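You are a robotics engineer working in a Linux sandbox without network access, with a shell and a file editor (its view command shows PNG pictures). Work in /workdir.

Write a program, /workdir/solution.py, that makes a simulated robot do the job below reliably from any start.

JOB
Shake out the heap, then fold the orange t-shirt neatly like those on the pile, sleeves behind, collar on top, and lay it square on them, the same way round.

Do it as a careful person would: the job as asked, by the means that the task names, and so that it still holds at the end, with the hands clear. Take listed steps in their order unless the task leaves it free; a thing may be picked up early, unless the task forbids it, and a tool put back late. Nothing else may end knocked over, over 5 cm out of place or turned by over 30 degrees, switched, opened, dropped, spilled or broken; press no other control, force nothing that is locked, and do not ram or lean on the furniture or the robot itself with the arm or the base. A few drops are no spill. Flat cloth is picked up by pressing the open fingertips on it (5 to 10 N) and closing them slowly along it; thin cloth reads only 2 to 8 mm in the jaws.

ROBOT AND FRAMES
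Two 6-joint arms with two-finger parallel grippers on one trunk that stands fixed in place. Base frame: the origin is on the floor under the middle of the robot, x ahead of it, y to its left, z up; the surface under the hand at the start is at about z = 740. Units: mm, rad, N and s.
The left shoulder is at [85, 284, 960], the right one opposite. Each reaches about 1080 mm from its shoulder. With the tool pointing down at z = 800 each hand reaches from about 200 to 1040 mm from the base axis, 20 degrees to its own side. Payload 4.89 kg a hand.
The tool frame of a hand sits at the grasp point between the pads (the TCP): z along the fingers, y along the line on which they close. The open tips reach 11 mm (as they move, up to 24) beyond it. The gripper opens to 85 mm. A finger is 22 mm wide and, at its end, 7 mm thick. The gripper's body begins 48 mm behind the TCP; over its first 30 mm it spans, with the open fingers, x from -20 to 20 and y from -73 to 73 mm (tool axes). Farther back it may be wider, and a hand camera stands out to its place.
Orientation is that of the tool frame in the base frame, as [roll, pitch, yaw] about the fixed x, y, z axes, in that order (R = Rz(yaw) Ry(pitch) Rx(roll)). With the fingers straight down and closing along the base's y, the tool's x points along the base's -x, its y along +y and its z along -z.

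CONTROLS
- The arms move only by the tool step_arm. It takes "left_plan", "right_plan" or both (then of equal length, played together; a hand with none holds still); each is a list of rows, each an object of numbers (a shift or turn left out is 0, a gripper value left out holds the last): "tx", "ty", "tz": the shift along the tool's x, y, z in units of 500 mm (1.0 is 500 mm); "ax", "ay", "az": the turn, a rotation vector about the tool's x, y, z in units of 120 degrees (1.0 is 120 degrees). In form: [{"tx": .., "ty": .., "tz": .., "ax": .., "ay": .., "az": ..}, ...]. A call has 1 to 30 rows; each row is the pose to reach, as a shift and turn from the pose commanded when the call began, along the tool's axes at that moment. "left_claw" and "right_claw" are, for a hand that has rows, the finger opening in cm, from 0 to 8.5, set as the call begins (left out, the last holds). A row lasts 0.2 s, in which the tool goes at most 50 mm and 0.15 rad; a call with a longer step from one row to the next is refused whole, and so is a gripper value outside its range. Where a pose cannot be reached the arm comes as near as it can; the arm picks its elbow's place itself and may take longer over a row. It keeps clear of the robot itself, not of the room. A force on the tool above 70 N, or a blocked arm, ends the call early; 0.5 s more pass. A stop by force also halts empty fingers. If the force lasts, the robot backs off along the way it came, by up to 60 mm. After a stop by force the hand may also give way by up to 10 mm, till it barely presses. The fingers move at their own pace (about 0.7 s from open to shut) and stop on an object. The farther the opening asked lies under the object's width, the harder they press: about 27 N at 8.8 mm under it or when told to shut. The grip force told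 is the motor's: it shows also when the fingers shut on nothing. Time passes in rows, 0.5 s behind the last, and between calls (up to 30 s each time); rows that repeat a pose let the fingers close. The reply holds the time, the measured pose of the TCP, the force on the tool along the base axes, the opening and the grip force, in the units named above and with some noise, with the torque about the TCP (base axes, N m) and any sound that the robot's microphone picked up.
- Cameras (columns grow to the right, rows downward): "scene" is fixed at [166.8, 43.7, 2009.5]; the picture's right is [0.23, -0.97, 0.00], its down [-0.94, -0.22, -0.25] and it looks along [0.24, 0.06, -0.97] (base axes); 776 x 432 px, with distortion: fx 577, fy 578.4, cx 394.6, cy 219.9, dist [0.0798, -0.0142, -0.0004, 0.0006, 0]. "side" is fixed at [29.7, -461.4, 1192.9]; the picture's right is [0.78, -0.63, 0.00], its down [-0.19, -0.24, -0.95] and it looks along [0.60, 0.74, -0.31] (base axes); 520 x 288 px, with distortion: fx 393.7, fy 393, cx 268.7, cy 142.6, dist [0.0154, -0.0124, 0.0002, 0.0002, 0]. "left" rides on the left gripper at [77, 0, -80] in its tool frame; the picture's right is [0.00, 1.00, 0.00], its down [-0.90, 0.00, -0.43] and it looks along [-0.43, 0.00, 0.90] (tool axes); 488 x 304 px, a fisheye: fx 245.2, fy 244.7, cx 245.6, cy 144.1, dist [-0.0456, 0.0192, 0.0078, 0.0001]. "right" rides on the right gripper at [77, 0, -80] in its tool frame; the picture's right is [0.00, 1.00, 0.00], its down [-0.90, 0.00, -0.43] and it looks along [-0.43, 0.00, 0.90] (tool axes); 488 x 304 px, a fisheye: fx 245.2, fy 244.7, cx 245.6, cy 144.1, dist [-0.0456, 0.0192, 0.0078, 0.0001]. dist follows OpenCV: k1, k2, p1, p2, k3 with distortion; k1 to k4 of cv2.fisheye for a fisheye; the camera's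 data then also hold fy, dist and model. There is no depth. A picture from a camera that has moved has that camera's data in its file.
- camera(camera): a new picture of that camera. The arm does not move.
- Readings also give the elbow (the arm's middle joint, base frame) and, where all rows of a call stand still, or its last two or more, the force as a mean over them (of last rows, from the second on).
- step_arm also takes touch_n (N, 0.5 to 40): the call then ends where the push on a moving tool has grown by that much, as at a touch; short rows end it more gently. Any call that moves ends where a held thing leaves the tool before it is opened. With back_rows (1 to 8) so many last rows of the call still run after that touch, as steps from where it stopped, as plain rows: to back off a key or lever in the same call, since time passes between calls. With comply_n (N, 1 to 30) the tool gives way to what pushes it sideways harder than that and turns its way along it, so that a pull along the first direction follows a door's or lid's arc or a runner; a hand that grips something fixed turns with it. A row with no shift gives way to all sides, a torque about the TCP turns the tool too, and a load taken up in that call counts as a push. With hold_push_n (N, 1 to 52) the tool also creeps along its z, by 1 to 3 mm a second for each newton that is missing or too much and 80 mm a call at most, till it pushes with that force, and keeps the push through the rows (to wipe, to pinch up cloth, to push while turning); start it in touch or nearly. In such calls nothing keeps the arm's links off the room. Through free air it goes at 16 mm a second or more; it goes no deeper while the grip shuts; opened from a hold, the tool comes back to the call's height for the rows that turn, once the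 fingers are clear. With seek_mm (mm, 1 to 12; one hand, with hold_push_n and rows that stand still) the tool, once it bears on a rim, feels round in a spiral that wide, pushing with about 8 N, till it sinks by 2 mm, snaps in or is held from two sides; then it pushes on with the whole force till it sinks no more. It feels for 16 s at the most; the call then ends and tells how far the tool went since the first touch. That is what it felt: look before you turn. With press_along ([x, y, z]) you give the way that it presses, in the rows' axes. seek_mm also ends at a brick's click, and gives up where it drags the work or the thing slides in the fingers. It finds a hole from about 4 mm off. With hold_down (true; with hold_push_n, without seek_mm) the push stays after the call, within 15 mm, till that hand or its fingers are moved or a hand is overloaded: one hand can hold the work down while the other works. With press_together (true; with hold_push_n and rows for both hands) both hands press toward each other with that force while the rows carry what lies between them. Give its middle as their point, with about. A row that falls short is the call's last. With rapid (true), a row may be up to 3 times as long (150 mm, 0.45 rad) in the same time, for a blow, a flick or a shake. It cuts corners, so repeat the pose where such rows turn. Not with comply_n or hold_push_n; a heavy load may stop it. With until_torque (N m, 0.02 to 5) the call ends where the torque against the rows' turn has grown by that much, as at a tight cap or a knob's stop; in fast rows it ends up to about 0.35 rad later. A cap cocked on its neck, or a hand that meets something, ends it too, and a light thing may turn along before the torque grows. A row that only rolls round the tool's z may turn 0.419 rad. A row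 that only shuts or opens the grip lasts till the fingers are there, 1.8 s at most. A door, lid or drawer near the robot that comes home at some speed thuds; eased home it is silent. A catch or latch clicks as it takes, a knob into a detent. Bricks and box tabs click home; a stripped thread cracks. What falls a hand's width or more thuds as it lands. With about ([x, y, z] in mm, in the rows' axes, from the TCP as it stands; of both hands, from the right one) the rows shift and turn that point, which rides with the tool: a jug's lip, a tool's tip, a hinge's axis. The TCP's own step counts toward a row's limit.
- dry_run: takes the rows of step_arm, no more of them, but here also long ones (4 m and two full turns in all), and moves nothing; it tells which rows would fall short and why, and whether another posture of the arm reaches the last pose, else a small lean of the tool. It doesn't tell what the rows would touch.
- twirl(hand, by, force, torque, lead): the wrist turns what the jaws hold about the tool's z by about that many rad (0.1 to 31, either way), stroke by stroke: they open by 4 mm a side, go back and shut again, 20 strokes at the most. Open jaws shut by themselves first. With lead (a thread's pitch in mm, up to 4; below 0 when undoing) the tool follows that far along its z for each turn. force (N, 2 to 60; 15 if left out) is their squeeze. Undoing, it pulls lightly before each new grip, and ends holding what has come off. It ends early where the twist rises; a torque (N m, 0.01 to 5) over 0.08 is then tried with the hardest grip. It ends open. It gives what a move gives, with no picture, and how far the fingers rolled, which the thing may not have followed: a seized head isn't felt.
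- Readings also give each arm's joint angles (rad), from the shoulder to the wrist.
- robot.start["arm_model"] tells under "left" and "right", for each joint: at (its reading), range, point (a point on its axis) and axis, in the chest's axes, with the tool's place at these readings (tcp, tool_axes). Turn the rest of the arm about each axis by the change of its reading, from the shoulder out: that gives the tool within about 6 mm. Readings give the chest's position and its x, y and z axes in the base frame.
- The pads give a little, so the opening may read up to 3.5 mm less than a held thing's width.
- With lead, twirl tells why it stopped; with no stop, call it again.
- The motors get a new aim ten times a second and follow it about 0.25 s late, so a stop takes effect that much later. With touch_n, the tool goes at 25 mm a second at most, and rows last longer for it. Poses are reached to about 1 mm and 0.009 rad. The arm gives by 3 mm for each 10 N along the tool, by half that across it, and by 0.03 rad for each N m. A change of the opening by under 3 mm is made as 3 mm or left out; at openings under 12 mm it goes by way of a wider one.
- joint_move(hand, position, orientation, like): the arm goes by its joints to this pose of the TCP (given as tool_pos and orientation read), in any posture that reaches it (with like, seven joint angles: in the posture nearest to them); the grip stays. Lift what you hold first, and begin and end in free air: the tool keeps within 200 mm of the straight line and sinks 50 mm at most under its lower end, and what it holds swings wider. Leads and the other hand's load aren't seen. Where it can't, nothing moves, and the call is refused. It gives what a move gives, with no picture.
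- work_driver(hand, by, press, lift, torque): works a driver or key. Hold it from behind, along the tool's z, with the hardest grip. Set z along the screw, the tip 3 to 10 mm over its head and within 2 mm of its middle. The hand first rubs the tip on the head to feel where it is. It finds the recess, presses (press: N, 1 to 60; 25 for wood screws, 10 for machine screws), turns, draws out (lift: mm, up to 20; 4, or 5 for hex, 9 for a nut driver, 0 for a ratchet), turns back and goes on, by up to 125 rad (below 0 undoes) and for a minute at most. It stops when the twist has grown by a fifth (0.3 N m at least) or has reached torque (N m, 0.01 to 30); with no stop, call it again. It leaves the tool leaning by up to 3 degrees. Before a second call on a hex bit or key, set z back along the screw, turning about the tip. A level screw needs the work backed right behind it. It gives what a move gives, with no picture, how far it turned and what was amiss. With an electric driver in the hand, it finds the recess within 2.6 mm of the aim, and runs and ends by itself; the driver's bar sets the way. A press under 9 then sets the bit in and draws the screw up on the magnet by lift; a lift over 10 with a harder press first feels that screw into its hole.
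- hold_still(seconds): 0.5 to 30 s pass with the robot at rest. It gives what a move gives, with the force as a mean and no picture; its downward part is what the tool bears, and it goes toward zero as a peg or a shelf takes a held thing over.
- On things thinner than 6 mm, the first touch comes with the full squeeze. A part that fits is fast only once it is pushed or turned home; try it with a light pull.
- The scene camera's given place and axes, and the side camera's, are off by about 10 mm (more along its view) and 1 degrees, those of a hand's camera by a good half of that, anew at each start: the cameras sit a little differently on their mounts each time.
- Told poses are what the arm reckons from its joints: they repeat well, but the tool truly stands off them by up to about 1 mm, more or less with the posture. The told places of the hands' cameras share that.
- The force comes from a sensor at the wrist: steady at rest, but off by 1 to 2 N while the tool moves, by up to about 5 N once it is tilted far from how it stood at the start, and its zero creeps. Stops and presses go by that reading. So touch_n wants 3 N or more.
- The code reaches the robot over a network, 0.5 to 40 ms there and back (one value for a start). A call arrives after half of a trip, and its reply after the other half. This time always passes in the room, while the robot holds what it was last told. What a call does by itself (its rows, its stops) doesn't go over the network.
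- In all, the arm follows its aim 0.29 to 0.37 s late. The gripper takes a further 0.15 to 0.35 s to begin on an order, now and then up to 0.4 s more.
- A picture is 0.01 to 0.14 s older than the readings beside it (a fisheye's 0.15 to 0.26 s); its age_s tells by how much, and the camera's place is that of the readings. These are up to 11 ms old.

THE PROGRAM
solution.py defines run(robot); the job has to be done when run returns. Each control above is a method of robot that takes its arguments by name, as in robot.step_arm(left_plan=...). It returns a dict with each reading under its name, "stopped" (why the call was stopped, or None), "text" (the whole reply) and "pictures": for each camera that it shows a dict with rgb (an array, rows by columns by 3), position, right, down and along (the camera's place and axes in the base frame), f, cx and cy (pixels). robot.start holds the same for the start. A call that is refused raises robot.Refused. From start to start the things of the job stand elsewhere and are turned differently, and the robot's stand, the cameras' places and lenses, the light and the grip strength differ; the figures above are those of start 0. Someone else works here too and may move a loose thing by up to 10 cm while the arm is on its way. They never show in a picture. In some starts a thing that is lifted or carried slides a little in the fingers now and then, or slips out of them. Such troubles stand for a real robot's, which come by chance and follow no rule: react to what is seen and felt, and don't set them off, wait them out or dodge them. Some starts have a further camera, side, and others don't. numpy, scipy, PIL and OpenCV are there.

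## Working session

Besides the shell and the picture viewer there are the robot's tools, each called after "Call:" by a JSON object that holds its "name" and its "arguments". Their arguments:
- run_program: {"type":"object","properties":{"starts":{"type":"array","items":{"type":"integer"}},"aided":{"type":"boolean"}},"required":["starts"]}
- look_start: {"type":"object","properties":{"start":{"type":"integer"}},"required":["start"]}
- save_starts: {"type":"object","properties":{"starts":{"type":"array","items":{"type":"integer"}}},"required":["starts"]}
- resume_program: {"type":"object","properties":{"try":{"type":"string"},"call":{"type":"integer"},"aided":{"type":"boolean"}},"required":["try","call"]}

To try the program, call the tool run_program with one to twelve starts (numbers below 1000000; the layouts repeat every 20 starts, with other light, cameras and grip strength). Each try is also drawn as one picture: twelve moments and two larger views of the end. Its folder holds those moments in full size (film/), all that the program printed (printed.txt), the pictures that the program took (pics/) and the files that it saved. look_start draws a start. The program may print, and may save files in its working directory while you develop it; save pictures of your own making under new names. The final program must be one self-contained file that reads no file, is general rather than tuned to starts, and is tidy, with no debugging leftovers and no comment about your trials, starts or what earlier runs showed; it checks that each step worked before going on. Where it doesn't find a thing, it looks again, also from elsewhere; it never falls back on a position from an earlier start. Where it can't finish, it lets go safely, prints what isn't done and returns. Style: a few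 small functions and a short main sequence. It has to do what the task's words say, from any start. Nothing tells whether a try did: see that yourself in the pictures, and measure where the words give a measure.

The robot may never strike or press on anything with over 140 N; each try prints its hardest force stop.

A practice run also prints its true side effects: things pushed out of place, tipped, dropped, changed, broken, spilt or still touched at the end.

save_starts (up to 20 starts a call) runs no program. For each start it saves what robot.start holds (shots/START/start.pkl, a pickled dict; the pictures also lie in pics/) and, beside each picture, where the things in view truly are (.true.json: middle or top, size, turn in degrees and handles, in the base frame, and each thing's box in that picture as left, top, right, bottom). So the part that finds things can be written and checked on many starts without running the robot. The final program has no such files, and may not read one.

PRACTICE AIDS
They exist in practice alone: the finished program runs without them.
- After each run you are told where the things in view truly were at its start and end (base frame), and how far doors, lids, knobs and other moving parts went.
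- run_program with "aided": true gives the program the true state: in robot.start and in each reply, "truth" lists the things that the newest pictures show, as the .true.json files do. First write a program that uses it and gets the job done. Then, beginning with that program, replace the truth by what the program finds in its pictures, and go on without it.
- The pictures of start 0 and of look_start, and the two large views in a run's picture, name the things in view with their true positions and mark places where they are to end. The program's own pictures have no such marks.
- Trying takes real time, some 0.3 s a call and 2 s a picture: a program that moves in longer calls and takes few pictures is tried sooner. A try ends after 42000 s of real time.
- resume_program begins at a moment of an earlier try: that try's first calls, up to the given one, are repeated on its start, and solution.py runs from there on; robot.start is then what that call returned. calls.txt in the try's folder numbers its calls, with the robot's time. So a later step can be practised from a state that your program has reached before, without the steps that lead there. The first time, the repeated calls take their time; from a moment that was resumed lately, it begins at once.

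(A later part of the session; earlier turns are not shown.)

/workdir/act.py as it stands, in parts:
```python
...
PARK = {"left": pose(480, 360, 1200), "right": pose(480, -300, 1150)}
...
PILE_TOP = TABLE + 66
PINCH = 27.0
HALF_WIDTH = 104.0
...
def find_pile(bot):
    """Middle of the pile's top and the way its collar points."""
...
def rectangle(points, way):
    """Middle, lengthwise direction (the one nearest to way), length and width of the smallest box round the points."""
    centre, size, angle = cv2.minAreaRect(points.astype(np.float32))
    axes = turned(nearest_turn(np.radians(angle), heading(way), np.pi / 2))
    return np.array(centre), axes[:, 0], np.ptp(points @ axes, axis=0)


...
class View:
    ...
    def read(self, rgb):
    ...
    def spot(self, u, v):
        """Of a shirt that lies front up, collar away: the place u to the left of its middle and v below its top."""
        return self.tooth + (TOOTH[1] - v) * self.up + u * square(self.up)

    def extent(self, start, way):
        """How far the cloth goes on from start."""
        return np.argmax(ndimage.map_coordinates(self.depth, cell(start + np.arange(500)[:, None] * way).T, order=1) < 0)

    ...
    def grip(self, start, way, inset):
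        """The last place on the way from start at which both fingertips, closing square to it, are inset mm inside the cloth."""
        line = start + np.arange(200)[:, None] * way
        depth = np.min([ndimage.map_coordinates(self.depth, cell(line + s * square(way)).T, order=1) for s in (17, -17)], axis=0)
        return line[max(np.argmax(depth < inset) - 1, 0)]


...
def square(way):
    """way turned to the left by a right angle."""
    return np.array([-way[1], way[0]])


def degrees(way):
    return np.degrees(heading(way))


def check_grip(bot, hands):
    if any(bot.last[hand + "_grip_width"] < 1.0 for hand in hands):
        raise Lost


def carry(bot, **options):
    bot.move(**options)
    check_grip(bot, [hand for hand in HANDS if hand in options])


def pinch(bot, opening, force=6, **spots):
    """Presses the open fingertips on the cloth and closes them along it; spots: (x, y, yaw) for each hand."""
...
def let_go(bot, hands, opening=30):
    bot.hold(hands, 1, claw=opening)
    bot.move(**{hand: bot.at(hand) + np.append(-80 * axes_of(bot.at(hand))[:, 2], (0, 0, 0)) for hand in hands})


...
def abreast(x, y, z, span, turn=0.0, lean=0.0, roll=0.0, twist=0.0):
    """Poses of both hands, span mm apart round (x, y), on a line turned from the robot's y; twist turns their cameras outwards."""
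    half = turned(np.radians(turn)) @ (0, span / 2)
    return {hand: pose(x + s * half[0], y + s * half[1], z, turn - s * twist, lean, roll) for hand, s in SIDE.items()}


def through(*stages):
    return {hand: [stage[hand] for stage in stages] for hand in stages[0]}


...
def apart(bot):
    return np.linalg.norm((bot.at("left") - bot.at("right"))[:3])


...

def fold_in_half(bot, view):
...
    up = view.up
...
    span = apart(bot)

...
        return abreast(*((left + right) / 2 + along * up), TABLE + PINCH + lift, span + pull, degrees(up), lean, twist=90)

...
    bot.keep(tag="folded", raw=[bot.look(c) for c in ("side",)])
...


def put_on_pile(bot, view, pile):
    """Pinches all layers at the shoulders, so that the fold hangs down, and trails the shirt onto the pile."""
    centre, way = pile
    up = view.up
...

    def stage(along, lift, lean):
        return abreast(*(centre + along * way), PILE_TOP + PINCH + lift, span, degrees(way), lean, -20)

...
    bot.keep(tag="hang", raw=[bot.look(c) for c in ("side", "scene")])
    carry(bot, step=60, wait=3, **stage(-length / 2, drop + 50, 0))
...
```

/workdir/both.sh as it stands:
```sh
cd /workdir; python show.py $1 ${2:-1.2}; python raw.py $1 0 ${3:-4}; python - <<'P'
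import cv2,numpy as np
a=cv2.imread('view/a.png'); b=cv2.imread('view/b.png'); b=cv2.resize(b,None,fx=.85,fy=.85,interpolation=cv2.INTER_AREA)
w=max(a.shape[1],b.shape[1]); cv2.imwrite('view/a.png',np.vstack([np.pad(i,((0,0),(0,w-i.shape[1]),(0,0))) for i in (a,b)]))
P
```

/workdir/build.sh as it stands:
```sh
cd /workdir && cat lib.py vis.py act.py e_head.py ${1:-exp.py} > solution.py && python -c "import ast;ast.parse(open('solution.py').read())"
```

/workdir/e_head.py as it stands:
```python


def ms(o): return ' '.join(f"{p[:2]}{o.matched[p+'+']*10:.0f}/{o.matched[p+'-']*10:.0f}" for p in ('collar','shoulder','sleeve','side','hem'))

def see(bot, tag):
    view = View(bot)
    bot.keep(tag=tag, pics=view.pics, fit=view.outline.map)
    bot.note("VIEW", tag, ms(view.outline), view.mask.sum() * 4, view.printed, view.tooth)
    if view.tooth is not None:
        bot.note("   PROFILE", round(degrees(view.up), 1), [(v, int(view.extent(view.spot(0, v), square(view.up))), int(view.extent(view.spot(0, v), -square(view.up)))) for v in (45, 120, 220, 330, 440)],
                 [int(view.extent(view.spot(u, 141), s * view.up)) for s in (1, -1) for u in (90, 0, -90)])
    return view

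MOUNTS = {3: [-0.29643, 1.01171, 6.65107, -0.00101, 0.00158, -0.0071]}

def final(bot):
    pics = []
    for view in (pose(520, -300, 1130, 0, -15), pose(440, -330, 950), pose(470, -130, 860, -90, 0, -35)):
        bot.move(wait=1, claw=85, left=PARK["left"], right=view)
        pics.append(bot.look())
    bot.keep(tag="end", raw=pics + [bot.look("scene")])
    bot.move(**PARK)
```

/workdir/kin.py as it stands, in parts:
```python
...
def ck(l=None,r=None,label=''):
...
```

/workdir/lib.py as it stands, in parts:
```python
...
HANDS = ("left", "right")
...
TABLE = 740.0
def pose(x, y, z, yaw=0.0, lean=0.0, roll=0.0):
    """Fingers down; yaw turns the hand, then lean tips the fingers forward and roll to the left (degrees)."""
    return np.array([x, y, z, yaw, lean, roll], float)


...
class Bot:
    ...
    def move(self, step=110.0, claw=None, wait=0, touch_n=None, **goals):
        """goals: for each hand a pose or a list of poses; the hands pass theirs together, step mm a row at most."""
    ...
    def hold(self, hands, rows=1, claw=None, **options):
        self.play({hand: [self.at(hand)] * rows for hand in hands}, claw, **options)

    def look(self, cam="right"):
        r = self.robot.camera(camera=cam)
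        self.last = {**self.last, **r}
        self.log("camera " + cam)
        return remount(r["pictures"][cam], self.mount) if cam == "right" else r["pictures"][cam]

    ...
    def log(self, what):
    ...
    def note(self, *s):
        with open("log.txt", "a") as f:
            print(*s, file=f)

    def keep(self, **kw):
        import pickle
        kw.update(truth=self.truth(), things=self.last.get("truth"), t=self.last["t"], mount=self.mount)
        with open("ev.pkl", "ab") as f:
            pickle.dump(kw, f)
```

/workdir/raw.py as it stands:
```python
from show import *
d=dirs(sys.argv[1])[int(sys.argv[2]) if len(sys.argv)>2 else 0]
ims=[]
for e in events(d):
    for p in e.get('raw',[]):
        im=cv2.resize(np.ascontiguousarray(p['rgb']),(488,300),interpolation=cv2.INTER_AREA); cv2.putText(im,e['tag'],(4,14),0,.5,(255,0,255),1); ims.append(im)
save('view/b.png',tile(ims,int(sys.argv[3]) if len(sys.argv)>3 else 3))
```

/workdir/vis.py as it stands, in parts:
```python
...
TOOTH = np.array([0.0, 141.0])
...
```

Call:
{"name": "resume_program", "arguments": {"try": "016_start3", "call": 180, "aided": true}}

```text
start 3: the program ran to its end; ended at 366 s after 60 calls; force stops 0; side effects: none; picture: runs/017_start3/film.png
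truly, at the start (base frame, mm): orange t-shirt middle [491.0, 87.0, 772.0], its own corners (two of the hem, then the upper outer ends) [[428.0, 97.0, 741.0], [502.0, 84.0, 741.0], [573.0, -1.0, 741.0], [440.0, 20.0, 741.0]], the middle of its top edge [538.0, -22.0, 743.0], 18% lying open; folded orange t-shirt middle [456.0, -334.0, 800.0], turned -85.0 degrees; folded orange t-shirt middle [462.0, -336.0, 779.0], turned -84.0 degrees; folded orange t-shirt middle [468.0, -332.0, 758.0], turned -87.0 degrees; shirt board middle [461.0, -337.0, 744.0], turned -86.0 degrees
truly, at the end (base frame, mm): orange t-shirt middle [544.0, 90.0, 749.0], its own corners (two of the hem, then the upper outer ends) [[319.0, 150.0, 742.0], [333.0, 39.0, 742.0], [657.0, 91.0, 744.0], [640.0, 45.0, 741.0]], the middle of its top edge [741.0, 59.0, 742.0], 50% lying open
```

```bash
cd /workdir; sh both.sh 017 1.0 3; grep -E "VIEW|TRIAL|hold_push|SHORT|LOST|stopped" runs/017*/log.txt | sed 's/, / /g' | cut -c1-200; grep -B1 TRIAL runs/017*/log.txt | grep "C\["
```

```text
VIEW strip co9/9 sh3/4 sl0/0 si6/0 he9/2 101472 8116.0 [653.4352518   72.86510791]
SHORT [[345.0 82.0 810.0 88.0 0.0 0.0]] t: 299.4
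SHORT [[345.0 82.0 767.0 -92.0 0.0 0.0] [345.0 82.0 767.0 88.0 0.0 0.0]] t: 300.3
[  14.1s t=301.4] step 2 None {'hold_push_n': 14}  | l [345 84 799 -92 1 -2] F[-5.1 6.2 -0.9] w28.4 | r [374 5 857 88 0 1] F[4.6 -7.2 0.5] w27.6
[  15.8s t=302.9] step 1 0 {'hold_push_n': 14}  | l [344 84 797 -92 1 -2] F[-4.3 6.7 -0.3] w0.0 | r [374 5 854 88 -1 1] F[4.2 -7.2 1.3] w0.0
TRIAL 450 28 14 [0.0 0.0]
[  86.8s t=316.6] step 2 None {'hold_push_n': 6}  | l [427 174 766 -92 0 0] F[-1.2 0.3 5.0] w48.0 | r [422 8 764 88 0 0] F[-0.3 -0.7 2.7] w48.4
[ 230.7s t=322.3] step 1 0 {'hold_push_n': 6}  | l [428 174 769 -92 0 0] F[0.0 0.1 5.7] w8.0 | r [422 9 766 88 0 0] F[-0.2 -0.1 5.2] w4.0
TRIAL 370 48 6 [7.2 4.0]
[ 366.5s t=335.0] step 2 None {'hold_push_n': 14}  | l [508 172 764 -92 0 0] F[-1.4 1.3 12.3] w49.2 | r [502 9 763 88 0 0] F[-1.6 -2.6 15.9] w49.6
[ 429.9s t=337.7] step 1 0 {'hold_push_n': 14}  | l [509 171 768 -92 1 0] F[-0.2 0.8 13.3] w6.8 | r [503 9 766 88 0 0] F[-0.8 -0.5 13.8] w4.0
TRIAL 290 48 14 [6.8 4.0]
[ 564.3s t=351.4] step 2 None {'hold_push_n': 10}  | l [707 161 764 -92 0 0] F[-1.8 0.3 9.8] w49.6 | r [703 -6 764 88 0 0] F[-1.6 -2.2 10.5] w48.8
[ 710.1s t=357.1] step 1 0 {'hold_push_n': 10}  | l [707 161 768 -92 0 0] F[-2.1 -0.1 10.0] w2.8 | r [702 -5 767 88 0 0] F[-1.9 -1.2 11.3] w3.2
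TRIAL 90 48 10 [2.4 2.4]
VIEW after co9/9 sh6/3 sl0/0 si7/0 he9/3 91480 8024.0 [622.03523316  74.95336788]
       C[[309, 148, 742], [316, 41, 742], [692, 91, 745], [673, 46, 741]] N[773, 64, 742] open 0.55 top 771.0
       C[[345, 156, 742], [358, 36, 742], [663, 88, 745], [643, 43, 741]] N[745, 61, 742] open 0.47 top 826.0
       C[[320, 150, 742], [333, 39, 742], [632, 84, 744], [613, 39, 741]] N[714, 56, 742] open 0.47 top 822.0
       C[[319, 150, 742], [333, 39, 742], [667, 91, 746], [650, 45, 741]] N[731, 59, 799] open 0.48 top 822.0
```

View /workdir/view/a.png

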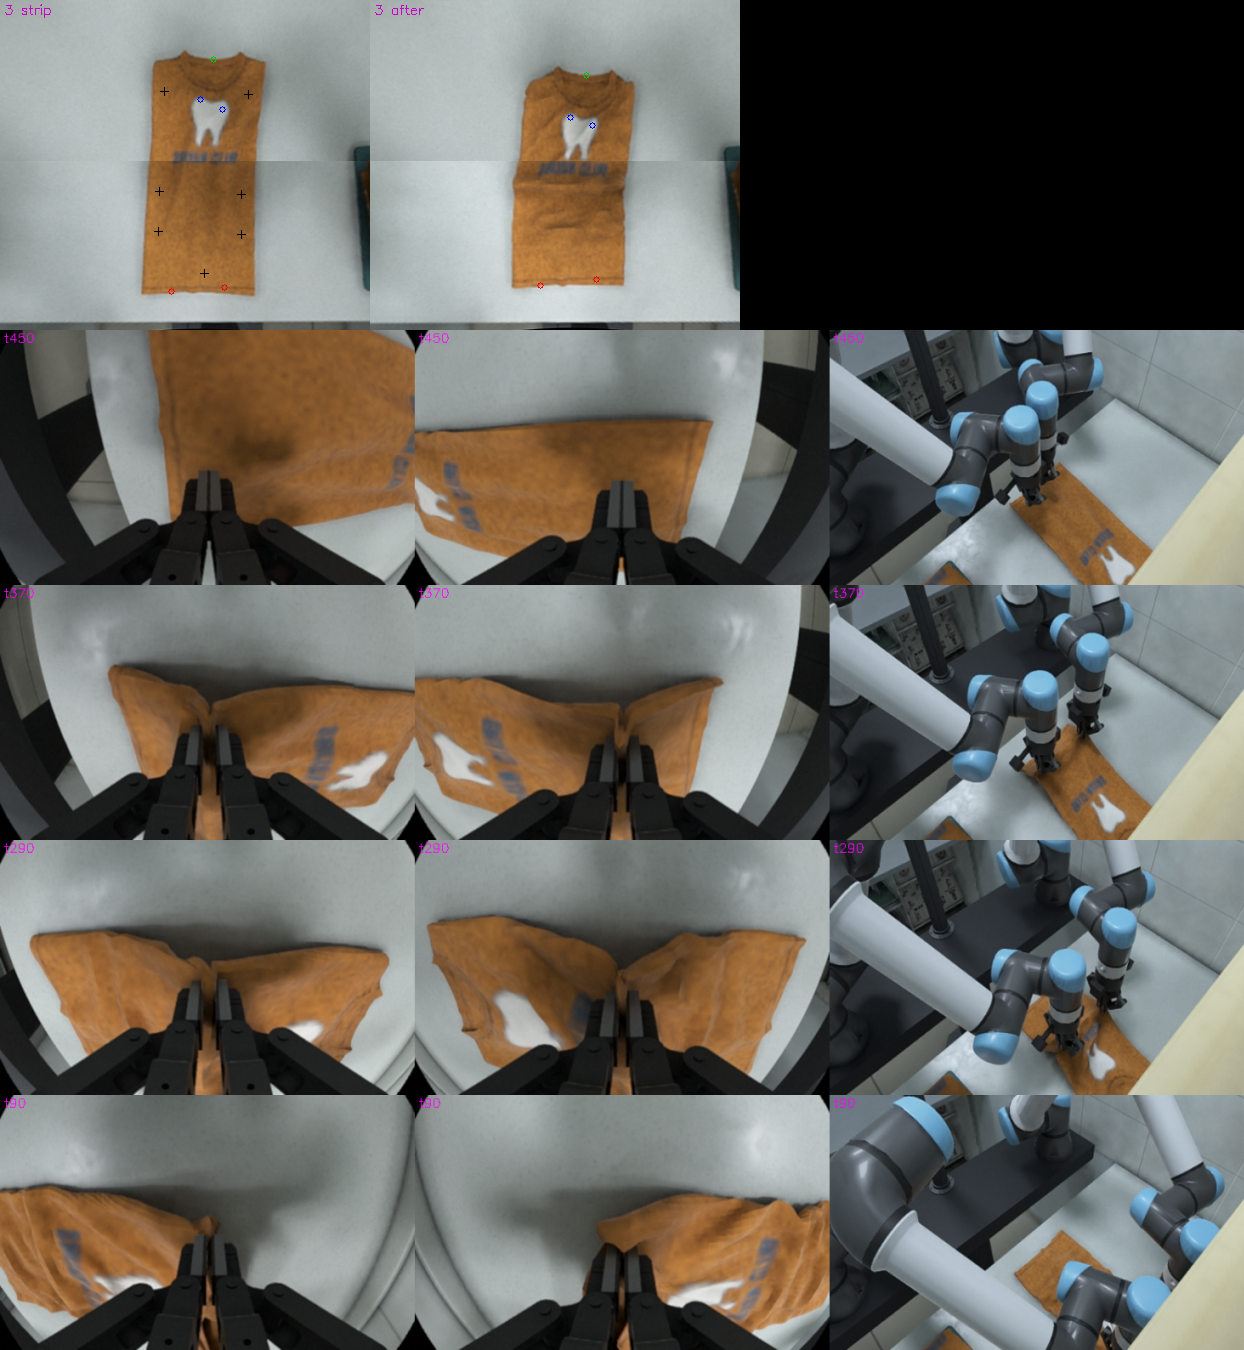

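```bash
cd /workdir; python - <<'P'
s=open('act.py').read()
a=s.index("def fold_in_half")
s=s[:a]+'''def fold_in_half(bot, view):
    """Lifts the strip by its middle until the hem swings under, and turns it over like a page."""
    up = view.up
    half = (TOOTH[1] + view.extent(view.tooth, -up)) / 2
    left, right = (view.grip(view.spot(0, half + 4), s * square(up), 24) for s in (1, -1))
    pinch(bot, 45, left=(*left, degrees(up) - 90), right=(*right, degrees(up) + 90))
    span = apart(bot)

    def stage(along, lift, lean, pull=15):
        return abreast(*((left + right) / 2 + along * up), TABLE + PINCH + lift, span + pull, degrees(up), lean, twist=90)

    arc = [stage(55 - 228 * np.sin(a), 228 * np.cos(a), 25 * np.sin(a)) for a in np.radians((18, 36, 54, 70))]
    carry(bot, step=75, **through(stage(30, 130, 0), stage(70, 238, 0), *arc))
    bot.keep(tag="arc", raw=[bot.look(c) for c in ("side",)])
    carry(bot, step=35, **through(stage(-180, 25, 25, 10), stage(-200, 12, 25, 4)))
    bot.keep(tag="folded", raw=[bot.look(c) for c in ("side",)])
    let_go(bot, HANDS, 35)


def put_on_pile(bot, view, pile):
    """Pinches all layers at the shoulders, so that the fold hangs down, and trails the shirt onto the pile."""
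    centre, way = pile
    up = view.up
    length = TOOTH[1] - 4 + view.extent(view.tooth, -up)
    left, right = (view.spot(s * 81, 46) for s in (1, -1))
    bot.note("put", length)
    pinch(bot, 40, 8, left=(*left, degrees(up)), right=(*right, degrees(up)))
    span = apart(bot) + 10
    drop = length - 42
    ahead = drop - length / 2

    def stage(along, lift, lean):
        return abreast(*(centre + along * way), PILE_TOP + PINCH + lift, span, degrees(way), lean, -20)

    above = (left + right) / 2 - 0.7 * drop * up
    carry(bot, step=50, **through(abreast(*above, TABLE + PINCH + drop, span, degrees(up)), abreast(*above, TABLE + 370, span, degrees(up))))
    bot.keep(tag="hang", raw=[bot.look(c) for c in ("side", "scene")])
    carry(bot, step=60, wait=3, **stage(-length / 2, drop + 50, 0))
    carry(bot, step=30, **through(stage(-length / 2, drop, 0), stage(ahead - 15, 25, 0), stage(ahead, 14, 0)))
    let_go(bot, HANDS, 35)
'''
open('act.py','w').write(s)
P
cat > e_fold.py <<'P'

def run(robot):
    bot = Bot(robot)
    bot.mount = np.array(MOUNTS[3])
    view = see(bot, "tuck2")
    fold_in_half(bot, view)
    view = see(bot, "half")
    if view.tooth is None or rectangle(view.points, view.up)[2][1] > 260:
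        return
    put_on_pile(bot, view, find_pile(bot))
    final(bot)
P
sh build.sh e_fold.py
```

```text
(no output)
```

Call:
{"name": "resume_program", "arguments": {"try": "016_start3", "call": 180, "aided": true}}

```text
start 3: the program ran to its end; ended at 319 s after 20 calls; force stops 0; side effects: none; picture: runs/018_start3/film.png
truly, at the start (base frame, mm): orange t-shirt middle [491.0, 87.0, 772.0], its own corners (two of the hem, then the upper outer ends) [[428.0, 97.0, 741.0], [502.0, 84.0, 741.0], [573.0, -1.0, 741.0], [440.0, 20.0, 741.0]], the middle of its top edge [538.0, -22.0, 743.0], 18% lying open; folded orange t-shirt middle [456.0, -334.0, 800.0], turned -85.0 degrees; folded orange t-shirt middle [462.0, -336.0, 779.0], turned -84.0 degrees; folded orange t-shirt middle [468.0, -332.0, 758.0], turned -87.0 degrees; shirt board middle [461.0, -337.0, 744.0], turned -86.0 degrees
truly, at the end (base frame, mm): orange t-shirt middle [445.0, 100.0, 752.0], its own corners (two of the hem, then the upper outer ends) [[555.0, 219.0, 758.0], [545.0, -18.0, 745.0], [490.0, 75.0, 745.0], [521.0, 164.0, 745.0]], the middle of its top edge [568.0, 78.0, 743.0], 34% lying open
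```

```bash
cd /workdir; sh both.sh 018 1.3 4; grep -E "VIEW|PROF|put|stretched|SHORT|LOST|pile|stopped" runs/018*/log.txt | cut -c1-300; grep -v camera runs/018*/log.txt | grep -A1 -E "w[0-9]\.|w1[0-9]\." | sed 's/F\[[^]]*\]//g; s/{.*}//; s/, / /g' | cut -c1-150
```

```text
VIEW tuck2 co9/9 sh3/4 sl0/0 si6/0 he9/2 101208 7988.0 [653.0056926   72.66413662]
   PROFILE -1.8 [(45, 114, 109), (120, 116, 102), (220, 114, 97), (330, 119, 96), (440, 121, 100)] [114, 119, 119, 352, 347, 350]
VIEW half co9/9 sh8/7 sl1/0 si0/0 he0/0 61852 8380.0 [439.74857143  84.91428571]
   PROFILE -2.2 [(45, 161, 132), (120, 158, 128), (220, 120, 108), (330, 0, 0), (440, 0, 0)] [122, 128, 123, 101, 111, 98]
[ 104.9s t=307.4] step 1 0   | l [549 166 768 -92 0 0]  w3.6 | r [544 8 766 88 0 0]  w7.6
       C[[326 154 742] [331 40 742] [677 92 745] [659 46 741]] N[757 68 742] open 0.51 top 773.0
[ 132.3s t=309.9] step 9 None   | l [390 180 844 -92 23 0]  w3.2 | r [384 4 844 89 23 0]  w3.6
       C[[556 219 759] [545 -17 745] [490 75 745] [522 164 745]] N[568 79 742] open 0.28 top 839.0
--
[ 149.2s t=311.2] step 3 None   | l [350 174 778 -92 25 0]  w3.2 | r [344 12 779 88 25 0]  w3.6
       C[[555 219 759] [545 -18 745] [490 75 745] [520 164 746]] N[567 78 743] open 0.33 top 783.0
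```

View /workdir/view/a.png

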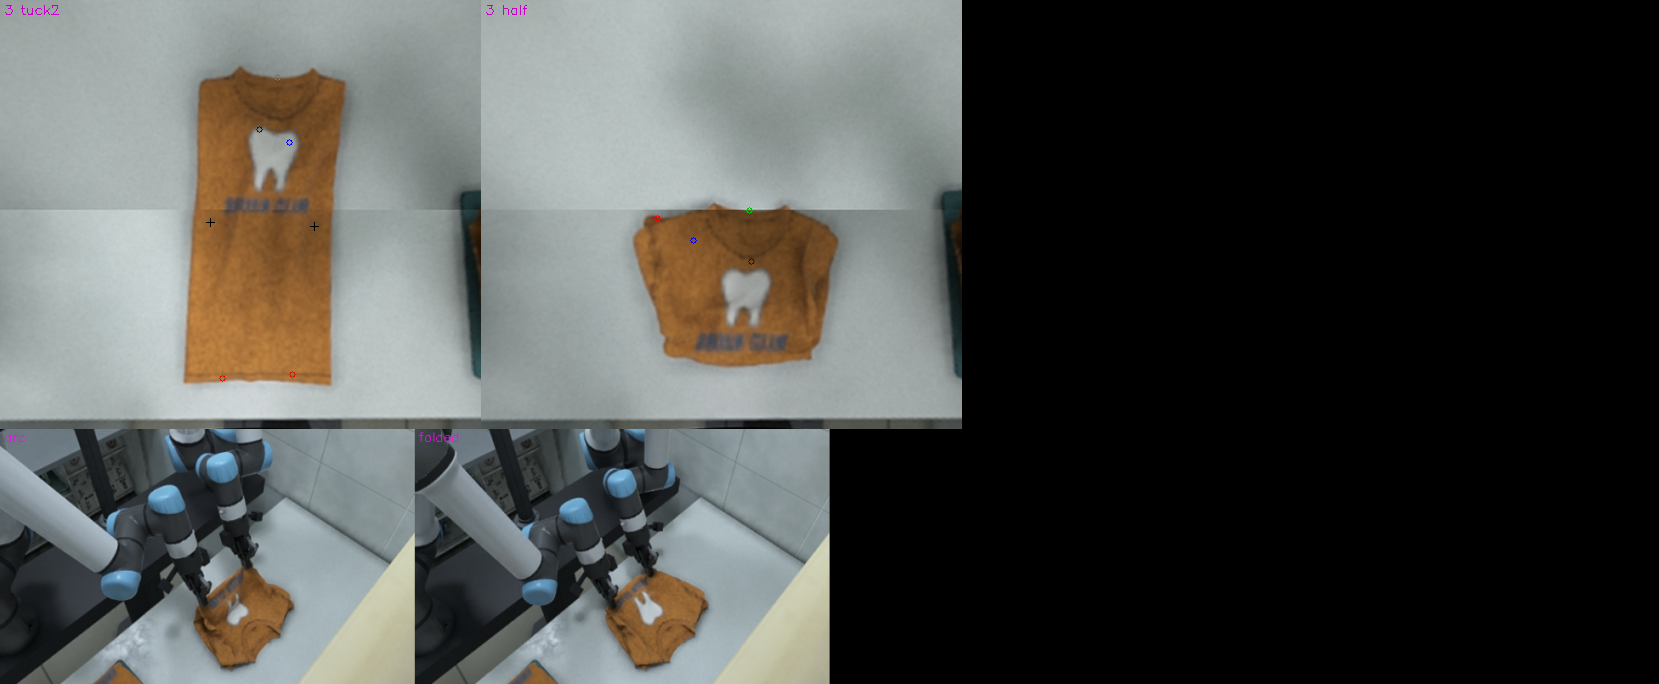

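```bash
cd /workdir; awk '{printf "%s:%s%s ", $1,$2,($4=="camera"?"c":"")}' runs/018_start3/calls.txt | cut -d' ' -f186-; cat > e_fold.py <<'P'

def run(robot):
    bot = Bot(robot)
    bot.mount = np.array(MOUNTS[3])
    view = see(bot, "half")
    put_on_pile(bot, view, find_pile(bot))
    final(bot)
P
sh build.sh e_fold.py
```

```text
186:297.1 187:299.6 188:300.6 189:301.7 190:307.4 191:309.9 192:309.9c 193:311.2 194:311.2c 195:312.7 196:314.5 197:317.6 198:317.6c 199:319.0 200:319.0c 
```

Call:
{"name": "resume_program", "arguments": {"try": "018_start3", "call": 196, "aided": true}}

```text
start 3: the program ran to its end; ended at 353 s after 27 calls; force stops 0; side effects: none; picture: runs/019_start3/film.png
truly, at the start (base frame, mm): orange t-shirt middle [491.0, 87.0, 772.0], its own corners (two of the hem, then the upper outer ends) [[428.0, 97.0, 741.0], [502.0, 84.0, 741.0], [573.0, -1.0, 741.0], [440.0, 20.0, 741.0]], the middle of its top edge [538.0, -22.0, 743.0], 18% lying open; folded orange t-shirt middle [456.0, -334.0, 800.0], turned -85.0 degrees; folded orange t-shirt middle [462.0, -336.0, 779.0], turned -84.0 degrees; folded orange t-shirt middle [468.0, -332.0, 758.0], turned -87.0 degrees; shirt board middle [461.0, -337.0, 744.0], turned -86.0 degrees
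truly, at the end (base frame, mm): orange t-shirt middle [422.0, -317.0, 816.0], its own corners (two of the hem, then the upper outer ends) [[517.0, -242.0, 811.0], [352.0, -235.0, 750.0], [389.0, -467.0, 741.0], [511.0, -255.0, 834.0]], the middle of its top edge [567.0, -338.0, 812.0], 34% lying open; folded orange t-shirt middle [459.0, -334.0, 800.0], turned -86.0 degrees; folded orange t-shirt middle [465.0, -336.0, 779.0], turned -85.0 degrees; folded orange t-shirt middle [471.0, -331.0, 758.0], turned -87.0 degrees; shirt board middle [461.0, -337.0, 744.0], turned -86.0 degrees
```

```bash
cd /workdir; sh both.sh 019 1.0 3; grep -E "VIEW|PROF|put|stretched|SHORT|LOST|pile|stopped" runs/019*/log.txt | cut -c1-300; grep -v camera runs/019*/log.txt | grep -A1 -E "w[0-9]\.|w1[0-9]\.|hold_push" | sed 's/F\[[^]]*\]//g; s/{.*}//; s/, / /g' | cut -c1-150
```

```text
VIEW half co9/9 sh8/7 sl1/0 si0/0 he0/0 61820 8388.0 [439.96908213  85.4647343 ]
   PROFILE -1.8 [(45, 160, 132), (120, 157, 128), (220, 121, 109), (330, 0, 0), (440, 0, 0)] [123, 128, 122, 100, 112, 99]
pile [ 455. -336.] 5.906140327453612 [233.37527411 206.00410115]
put 249.0
[  26.9s t=328.0] step 2 None   | l [538 163 767 -2 0 0]  w40.4 | r [533 1 767 -2 0 0]  w40.8
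       C[[554 217 758] [544 -18 742] [490 75 745] [521 164 745]] N[568 79 742] open 0.33 top 786.0
[ 102.0s t=333.7] step 1 0   | l [538 162 769 -2 0 0]  w5.6 | r [533 3 769 -2 1 0]  w5.6
       C[[558 197 758] [545 -10 742] [493 76 745] [521 163 755]] N[564 83 747] open 0.31 top 787.0
[ 133.0s t=336.2] step 9 None   | l [393 170 1107 -1 0 0]  w4.8 | r [387 3 1107 -2 0 0]  w2.4
       C[[433 165 1036] [377 217 886] [324 -25 914] [376 170 1093]] N[413 92 1084] open 0.16 top 1101.0
--
[ 167.2s t=339.2] step 11 None   | l [321 -264 1087 6 0 -20]  w4.8 | r [340 -433 1093 6 0 -20]  w2.4
       C[[362 -276 1018] [316 -230 863] [279 -478 903] [304 -271 1074]] N[353 -351 1070] open 0.16 top 1088.0
[ 201.2s t=342.3] step 12 None   | l [527 -243 847 6 0 -20]  w4.8 | r [547 -412 848 6 0 -20]  w2.4
       C[[517 -243 811] [353 -235 750] [393 -468 741] [511 -249 835]] N[559 -330 827] open 0.33 top 859.0
```

View /workdir/view/a.png

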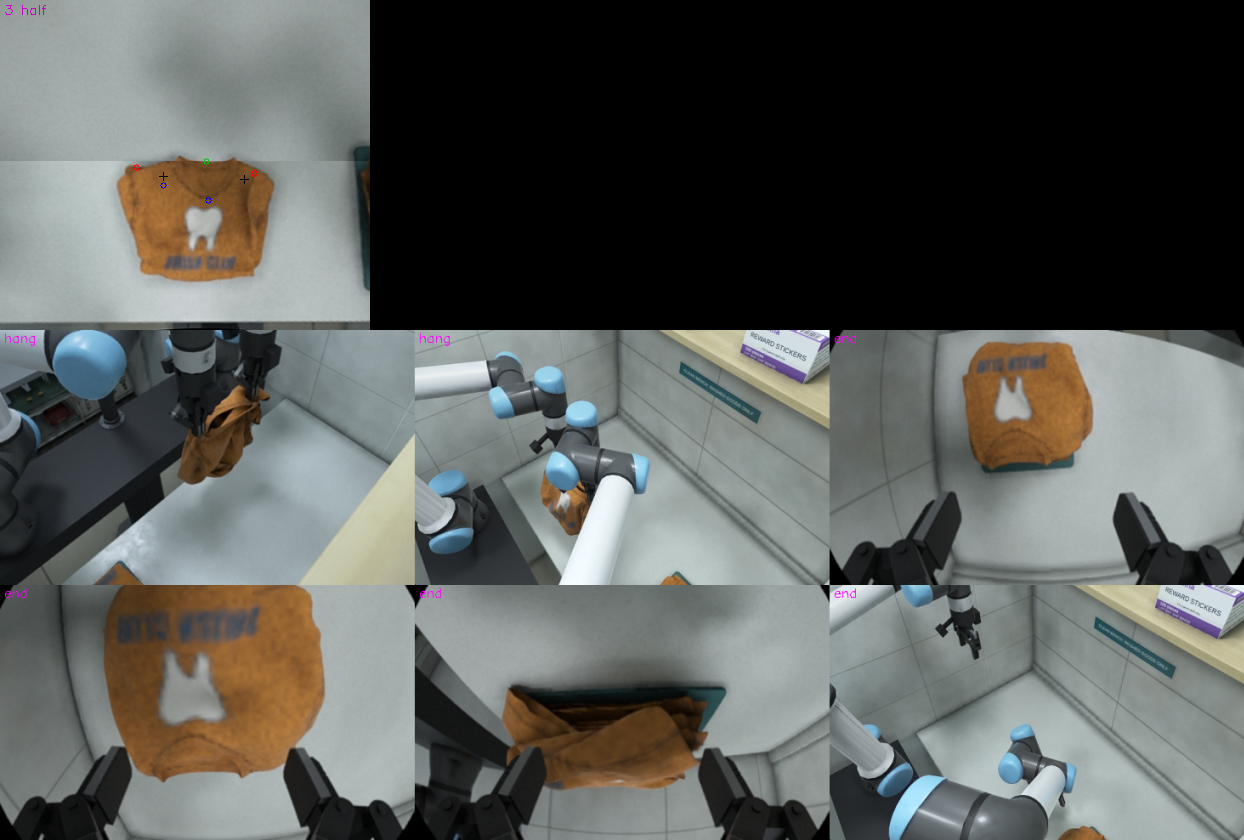

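```bash
cd /workdir; cat > /tmp/k1.py <<'P'
import sys; sys.path.insert(0,'/workdir')
from kin import *
def pair(x,y,z,turn,lf,ln,rf,rn,span=180,label=''):
    t=np.radians(turn); h=np.array([np.cos(t),np.sin(t)])*span/2
    ck((x+h[0],y+h[1],z,turn,lf,rf),(x-h[0],y-h[1],z,turn,ln,rn),label)
print('pick')
for a in [(500,190,767,0,0,0,0,0),(500,190,767,0,-15,15,0,0),(500,100,767,0,-15,15,0,0),(500,100,767,30,-10,10,0,0),(500,130,767,45,0,0,0,0),(500,130,767,30,0,0,0,0),(500,130,767,20,-10,20,0,0)]: pair(*a)
print('pile')
for cx in (421,530):
  for a in [(cx-10,-226,1200,0,0,15,-30,-5),(cx-10,-270,1200,0,0,15,-35,-10),(cx-10,-440,1060,0,0,15,-45,-20),(cx-10,-440,1060,0,-10,10,-45,-25),(cx-10,-330,940,0,-10,15,-35,-15),(cx-10,-215,850,0,-10,15,-25,-10)]: pair(*a)
P
python /tmp/k1.py
```

```text
pick
 l[590, 190, 767, 0, 0, 0] el1.93 r[410, 190, 767, 0, 0, 0] el1.52 mutual(-19, 'w2', 'w2')
 l[590, 190, 767, 0, -15, 0] el1.74 r[410, 190, 767, 0, 15, 0] el1.62 mutual(89, 'cam', 'w3')
 l[590, 100, 767, 0, -15, 0] el1.61 r[410, 100, 767, 0, 15, 0] el1.89 mutual(89, 'cam', 'w3')
 l[578, 145, 767, 30, -10, 0] el1.78 r[422, 55, 767, 30, 10, 0] el1.95 mutual(68, 'cam', 'w3')
 l[564, 194, 767, 45, 0, 0] el2.01 r[436, 66, 767, 45, 0, 0] el1.82 mutual(38, 'cam', 'w3')
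 l[578, 175, 767, 30, 0, 0] el1.95 r[422, 85, 767, 30, 0, 0] el1.80 mutual(37, 'w2', 'w3')
 l[585, 161, 767, 20, -10, 0] el1.78 r[415, 99, 767, 20, 20, 0] el1.91 mutual(86, 'cam', 'w3')
pile
 l[501, -226, 1200, 0, 0, -30] el1.03 r[321, -226, 1200, 0, 15, -5] el1.89 side(18, 'elbow') mutual(69, 'cam', 'w3')
 l[501, -270, 1200, 0, 0, -35] el0.98 r[321, -270, 1200, 0, 15, -10] el1.91 side(32, 'elbow') mutual(69, 'cam', 'w3')
 l[501, -440, 1060, 0, 0, -45] el0.77 r[321, -440, 1060, 0, 15, -20] el2.42 mutual(69, 'cam', 'w3')
 l[501, -440, 1060, 0, -10, -45] el0.63 r[321, -440, 1060, 0, 10, -25] el2.39 mutual(76, 'cam', 'w3')
 l[501, -330, 940, 0, -10, -35] el1.14 r[321, -330, 940, 0, 15, -15] el2.62 mutual(84, 'cam', 'w3')
 l[501, -215, 850, 0, -10, -25] el1.44 r[321, -215, 850, 0, 15, -10] el2.62 mutual(82, 'cam', 'w3')
 l[610, -226, 1200, 0, 0, -30] el0.64 r[430, -226, 1200, 0, 15, -5] el1.78 mutual(69, 'cam', 'w3')
 l[610, -270, 1200, 0, 0, -35] el0.57 r[430, -270, 1200, 0, 15, -10] el1.81 mutual(69, 'cam', 'w3')
 l[610, -440, 1060, 0, 0, -45] el-0.00 LIM[3] r[430, -440, 1060, 0, 15, -20] el2.28 mutual(69, 'cam', 'w3')
 l[610, -440, 1060, 0, -10, -45] el-0.00 ERR19 LIM[3] r[430, -440, 1060, 0, 10, -25] el2.23 mutual(69, 'cam', 'w3')
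 l[610, -330, 940, 0, -10, -35] el0.75 r[430, -330, 940, 0, 15, -15] el2.44 mutual(84, 'cam', 'w3')
 l[610, -215, 850, 0, -10, -25] el1.12 r[430, -215, 850, 0, 15, -10] el2.42 mutual(82, 'cam', 'w3')
```

```bash
cd /workdir; cat > e_z.py <<'P'

def halve(bot, view):
    up = view.up
    half = (TOOTH[1] + view.extent(view.tooth, -up)) / 2
    left, right = (view.spot(s * 135, half + 2) for s in (1, -1))
    pinch(bot, 28, left=(*left, degrees(up) - 90), right=(*right, degrees(up) + 90))
    span = apart(bot)

    def stage(along, lift, lean, pull=15):
        return abreast(*((left + right) / 2 + along * up), TABLE + PINCH + lift, span + pull, degrees(up), lean, twist=90)

    arc = [stage(75 - 235 * np.sin(a), 235 * np.cos(a), 25 * np.sin(a)) for a in np.radians((18, 36, 54, 70))]
    carry(bot, step=60, **through(stage(40, 130, 0), stage(90, 260, 0), *arc))
    carry(bot, step=35, **through(stage(-165, 25, 25, 10), stage(-185, 8, 25, 4)))
    let_go(bot, HANDS, 24)


def pinch6(bot, opening, force, **spots):
    bot.keep(tag="pinch", at={h: (np.array(v[:2]), v[3]) for h, v in spots.items()})
    bot.move(right=PARK["right"])
    for hand, p in sorted(spots.items(), key=lambda spot: spot[1][0]):
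        bot.move(claw=opening, **{hand: [np.r_[p[0], PARK[hand][1], TABLE + 200, p[3:]], p + (0, 0, 85, 0, 0, 0), p + (0, 0, 45, 0, 0, 0)]})
    bot.move(step=25, **spots)
    bot.hold(spots, 2, hold_push_n=force)
    bot.hold(spots, 1, claw=0, hold_push_n=force)
    check_grip(bot, spots)


def zlay(bot, view, pile):
    centre, way = pile
    up = view.up
    length = TOOTH[1] - 4 + view.extent(view.spot(90, TOOTH[1]), -up)
    vs = (44, length - 12)
    pinch6(bot, 38, 8, **{hand: pose(*view.spot(HALF_WIDTH, v), TABLE + PINCH + 4, degrees(up), lean) for hand, v, lean in zip(HANDS, vs, (-12, 12))})
    lean = (centre[0] - 490) / 4

    def stage(origin, way, across, z, rolls, pull=10, lean=lean):
        return {hand: pose(*(origin + (length / 2 + 4 - vs[k] + pull * (0.5 - k)) * way + across * square(way)), z, degrees(way), lean + 23 * k, rolls[k]) for k, hand in enumerate(HANDS)}

    here = view.spot(0, length / 2 + 4)
    carry(bot, step=60, **through(stage(here, up, -50, 950, (-10, -10), lean=-12), stage(here, up, -130, 1200, (-20, -5), lean=-5)))
    bot.keep(tag="hang", raw=[bot.look(c) for c in ("side", "scene")])
    z = PILE_TOP + 22
    carry(bot, step=45, wait=2, **through(stage(centre, way, 100, z + 385, (-30, -5)), stage(centre, way, -5, z + 290, (-40, -15)), stage(centre, way, -107, z + 205, (-45, -20))))
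    bot.keep(tag="turn", raw=[bot.look(c) for c in ("left", "right", "scene")])
    carry(bot, step=35, **through(stage(centre, way, -37, z + 160, (-40, -20)), stage(centre, way, 33, z + 90, (-30, -20))))
    bot.keep(tag="mid", raw=[bot.look(c) for c in ("right",)])
    carry(bot, step=35, **through(stage(centre, way, 98, z + 26, (-25, -20), 5), stage(centre, way, 112, z + 20, (-25, -20), 2)))
    let_go(bot, HANDS, 32)


def run(robot):
    bot = Bot(robot)
    bot.mount = np.array(MOUNTS[3])
    view = see(bot, "hem")
    halve(bot, view)
    view = see(bot, "half")
    zlay(bot, view, find_pile(bot))
    bot.move(left=[pose(550, -100, 1000), PARK["left"]])
    final(bot)
P
sh build.sh e_z.py; cat > /tmp/k1.py <<'P'
import sys; sys.path.insert(0,'/workdir')
from kin import *
def pair(x,y,z,turn,lf,ln,rf,rn,span=186,label=''):
    t=np.radians(turn); h=np.array([np.cos(t),np.sin(t)])*span/2
    ck((x+h[0],y+h[1],z,turn,lf,rf),(x-h[0],y-h[1],z,turn,ln,rn),label)
for a in [(470,190,767,0,-12,12,0,0),(470,35,950,0,-12,11,-10,-10),(470,-45,1200,0,-5,18,-20,-5)]: pair(*a)
for cx,t in ((456,6),(421,-8),(530,8),(530,-8)):
  l=(cx-490)/4
  for a in [(cx-10,-233,1213,t,l,l+23,-30,-5),(cx-10,-440,1033,t,l,l+23,-45,-20),(cx-10,-221,848,t,l,l+23,-25,-20)]: pair(*a)
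P
python /tmp/k1.py
```

```text
 l[563, 190, 767, 0, -12, 0] el1.86 r[377, 190, 767, 0, 12, 0] el1.65 mutual(85, 'cam', 'w3')
 l[563, 35, 950, 0, -12, -10] el1.53 r[377, 35, 950, 0, 11, -10] el1.82 mutual(83, 'cam', 'w3')
 l[563, -45, 1200, 0, -5, -20] el1.06 r[377, -45, 1200, 0, 18, -5] el1.61 mutual(84, 'cam', 'w3')
 l[538, -223, 1213, 6, -8, -30] el0.73 r[354, -243, 1213, 6, 14, -5] el1.84 side(42, 'elbow') mutual(91, 'cam', 'w3')
 l[538, -430, 1033, 6, -8, -45] el0.61 r[354, -450, 1033, 6, 14, -20] el2.45 mutual(91, 'cam', 'w3')
 l[538, -211, 848, 6, -8, -25] el1.37 r[354, -231, 848, 6, 14, -20] el2.52 mutual(83, 'cam', 'w3')
 l[503, -246, 1213, -8, -17, -30] el0.58 r[319, -220, 1213, -8, 6, -5] el1.75 side(33, 'elbow') mutual(86, 'cam', 'w3')
 l[503, -453, 1033, -8, -17, -45] el0.42 r[319, -427, 1033, -8, 6, -20] el2.39 mutual(87, 'cam', 'w3')
 l[503, -234, 848, -8, -17, -25] el1.29 r[319, -208, 848, -8, 6, -20] el2.44 mutual(83, 'cam', 'w3')
 l[612, -220, 1213, 8, 10, -30] el0.80 r[428, -246, 1213, 8, 33, -5] el1.99 mutual(88, 'cam', 'w3')
 l[612, -427, 1033, 8, 10, -45] el0.58 r[428, -453, 1033, 8, 33, -20] el2.56 side(44, 'w1') mutual(88, 'cam', 'w3')
 l[612, -208, 848, 8, 10, -25] el1.37 r[428, -234, 848, 8, 33, -20] el2.57 mutual(82, 'cam', 'w3')
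 l[612, -246, 1213, -8, 10, -30] el0.70 r[428, -220, 1213, -8, 33, -5] el1.97 side(35, 'elbow') mutual(79, 'cam', 'grip')
 l[612, -453, 1033, -8, 10, -45] el0.36 r[428, -427, 1033, -8, 33, -20] el2.56 mutual(78, 'cam', 'grip')
 l[612, -234, 848, -8, 10, -25] el1.30 r[428, -208, 848, -8, 33, -20] el2.52 mutual(81, 'cam', 'w3')
```

Call:
{"name": "resume_program", "arguments": {"try": "014_start3", "call": 144, "aided": true}}

```text
start 3: the program crashed; ended at 268 s after 20 calls; force stops 0; side effects: none; picture: runs/020_start3/film.png
truly, at the start (base frame, mm): orange t-shirt middle [491.0, 87.0, 772.0], its own corners (two of the hem, then the upper outer ends) [[428.0, 97.0, 741.0], [502.0, 84.0, 741.0], [573.0, -1.0, 741.0], [440.0, 20.0, 741.0]], the middle of its top edge [538.0, -22.0, 743.0], 18% lying open; folded orange t-shirt middle [456.0, -334.0, 800.0], turned -85.0 degrees; folded orange t-shirt middle [462.0, -336.0, 779.0], turned -84.0 degrees; folded orange t-shirt middle [468.0, -332.0, 758.0], turned -87.0 degrees; shirt board middle [461.0, -337.0, 744.0], turned -86.0 degrees
truly, at the end (base frame, mm): orange t-shirt middle [438.0, 69.0, 753.0], its own corners (two of the hem, then the upper outer ends) [[552.0, 237.0, 747.0], [533.0, -90.0, 744.0], [434.0, -132.0, 741.0], [491.0, 255.0, 743.0]], the middle of its top edge [531.0, 79.0, 747.0], 39% lying open; folded orange t-shirt middle [456.0, -334.0, 800.0], turned -85.0 degrees; folded orange t-shirt middle [462.0, -336.0, 779.0], turned -84.0 degrees; folded orange t-shirt middle [468.0, -332.0, 758.0], turned -87.0 degrees; shirt board middle [461.0, -337.0, 744.0], turned -86.0 degrees
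Traceback (most recent call last):
  File "solution.py", line 659, in run
    zlay(bot, view, find_pile(bot))
    ~~~~^^^^^^^^^^^^^^^^^^^^^^^^^^^
  File "solution.py", line 632, in zlay
    up = view.up
         ^^^^^^^
AttributeError: 'View' object has no attribute 'up'
```

```bash
cd /workdir; cat > rep.sh <<'P'
cd /workdir; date; sh both.sh $1 ${2:-1.0} ${3:-4}; grep -hE "VIEW|PROF|put|stretched|SHORT|LOST|pile|stopped" runs/$1*/log.txt | cut -c1-250; grep -hv camera runs/$1*/log.txt | grep -A1 -E "w[0-9]\.|w1[0-9]\." | grep -v "^--" | sed 's/F\[[^]]*\]//g; s/{.*}//; s/, / /g; s/^\[[^t]*/[/' | cut -c1-130
P
sh rep.sh 020
```

```text
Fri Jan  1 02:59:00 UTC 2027
VIEW hem co9/8 sh9/8 sl1/1 si10/9 he10/10 161260 8552.0 [643.55294118  68.60784314]
   PROFILE -2.2 [(45, 144, 150), (120, 196, 177), (220, 172, 171), (330, 174, 170), (440, 177, 168)] [121, 124, 125, 349, 345, 342]
SHORT [[325.0, 217.0, 848.0, -92.0, 25.0, 0.0], [315.0, -57.0, 847.0, 88.0, 25.0, -0.0]] t: 262.4
VIEW half co0/5 sh8/3 sl6/0 si0/0 he0/0 68408 2948.0 None
pile [ 453. -335.] 4.289153099060059 [231.99841959 207.76647637]
[t=253.8] step 1 0   | l [545 208 766 -92 0 0]  w3.2 | r [534 -62 766 88 0 0]  w3.2
       C[[310 246 742] [314 -89 745] [592 -113 747] [619 259 741]] N[755 61 742] open 0.83 top 775.0
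[t=258.0] step 14 None   | l [399 221 845 -92 23 0]  w2.0 | r [388 -64 845 88 23 0]  w2.8
       C[[554 236 747] [533 -89 744] [435 -131 742] [494 255 743]] N[531 78 747] open 0.34 top 833.0
[t=259.3] step 3 None   | l [360 217 775 -92 25 0]  w2.0 | r [350 -57 775 88 25 0]  w2.8
       C[[552 237 747] [533 -90 744] [434 -131 741] [491 255 742]] N[531 78 747] open 0.39 top 796.0Traceback (most recent call last):
  File "/workdir/raw.py", line 7, in <module>
    save('view/b.png',tile(ims,int(sys.argv[3]) if len(sys.argv)>3 else 3))
                      ~~~~^^^^^^^^^^^^^^^^^^^^^^^^^^^^^^^^^^^^^^^^^^^^^^^^
  File "/workdir/geo.py", line 37, in tile
    h=max(i.shape[0] for i in ims); w=max(i.shape[1] for i in ims)
ValueError: max() iterable argument is empty
```

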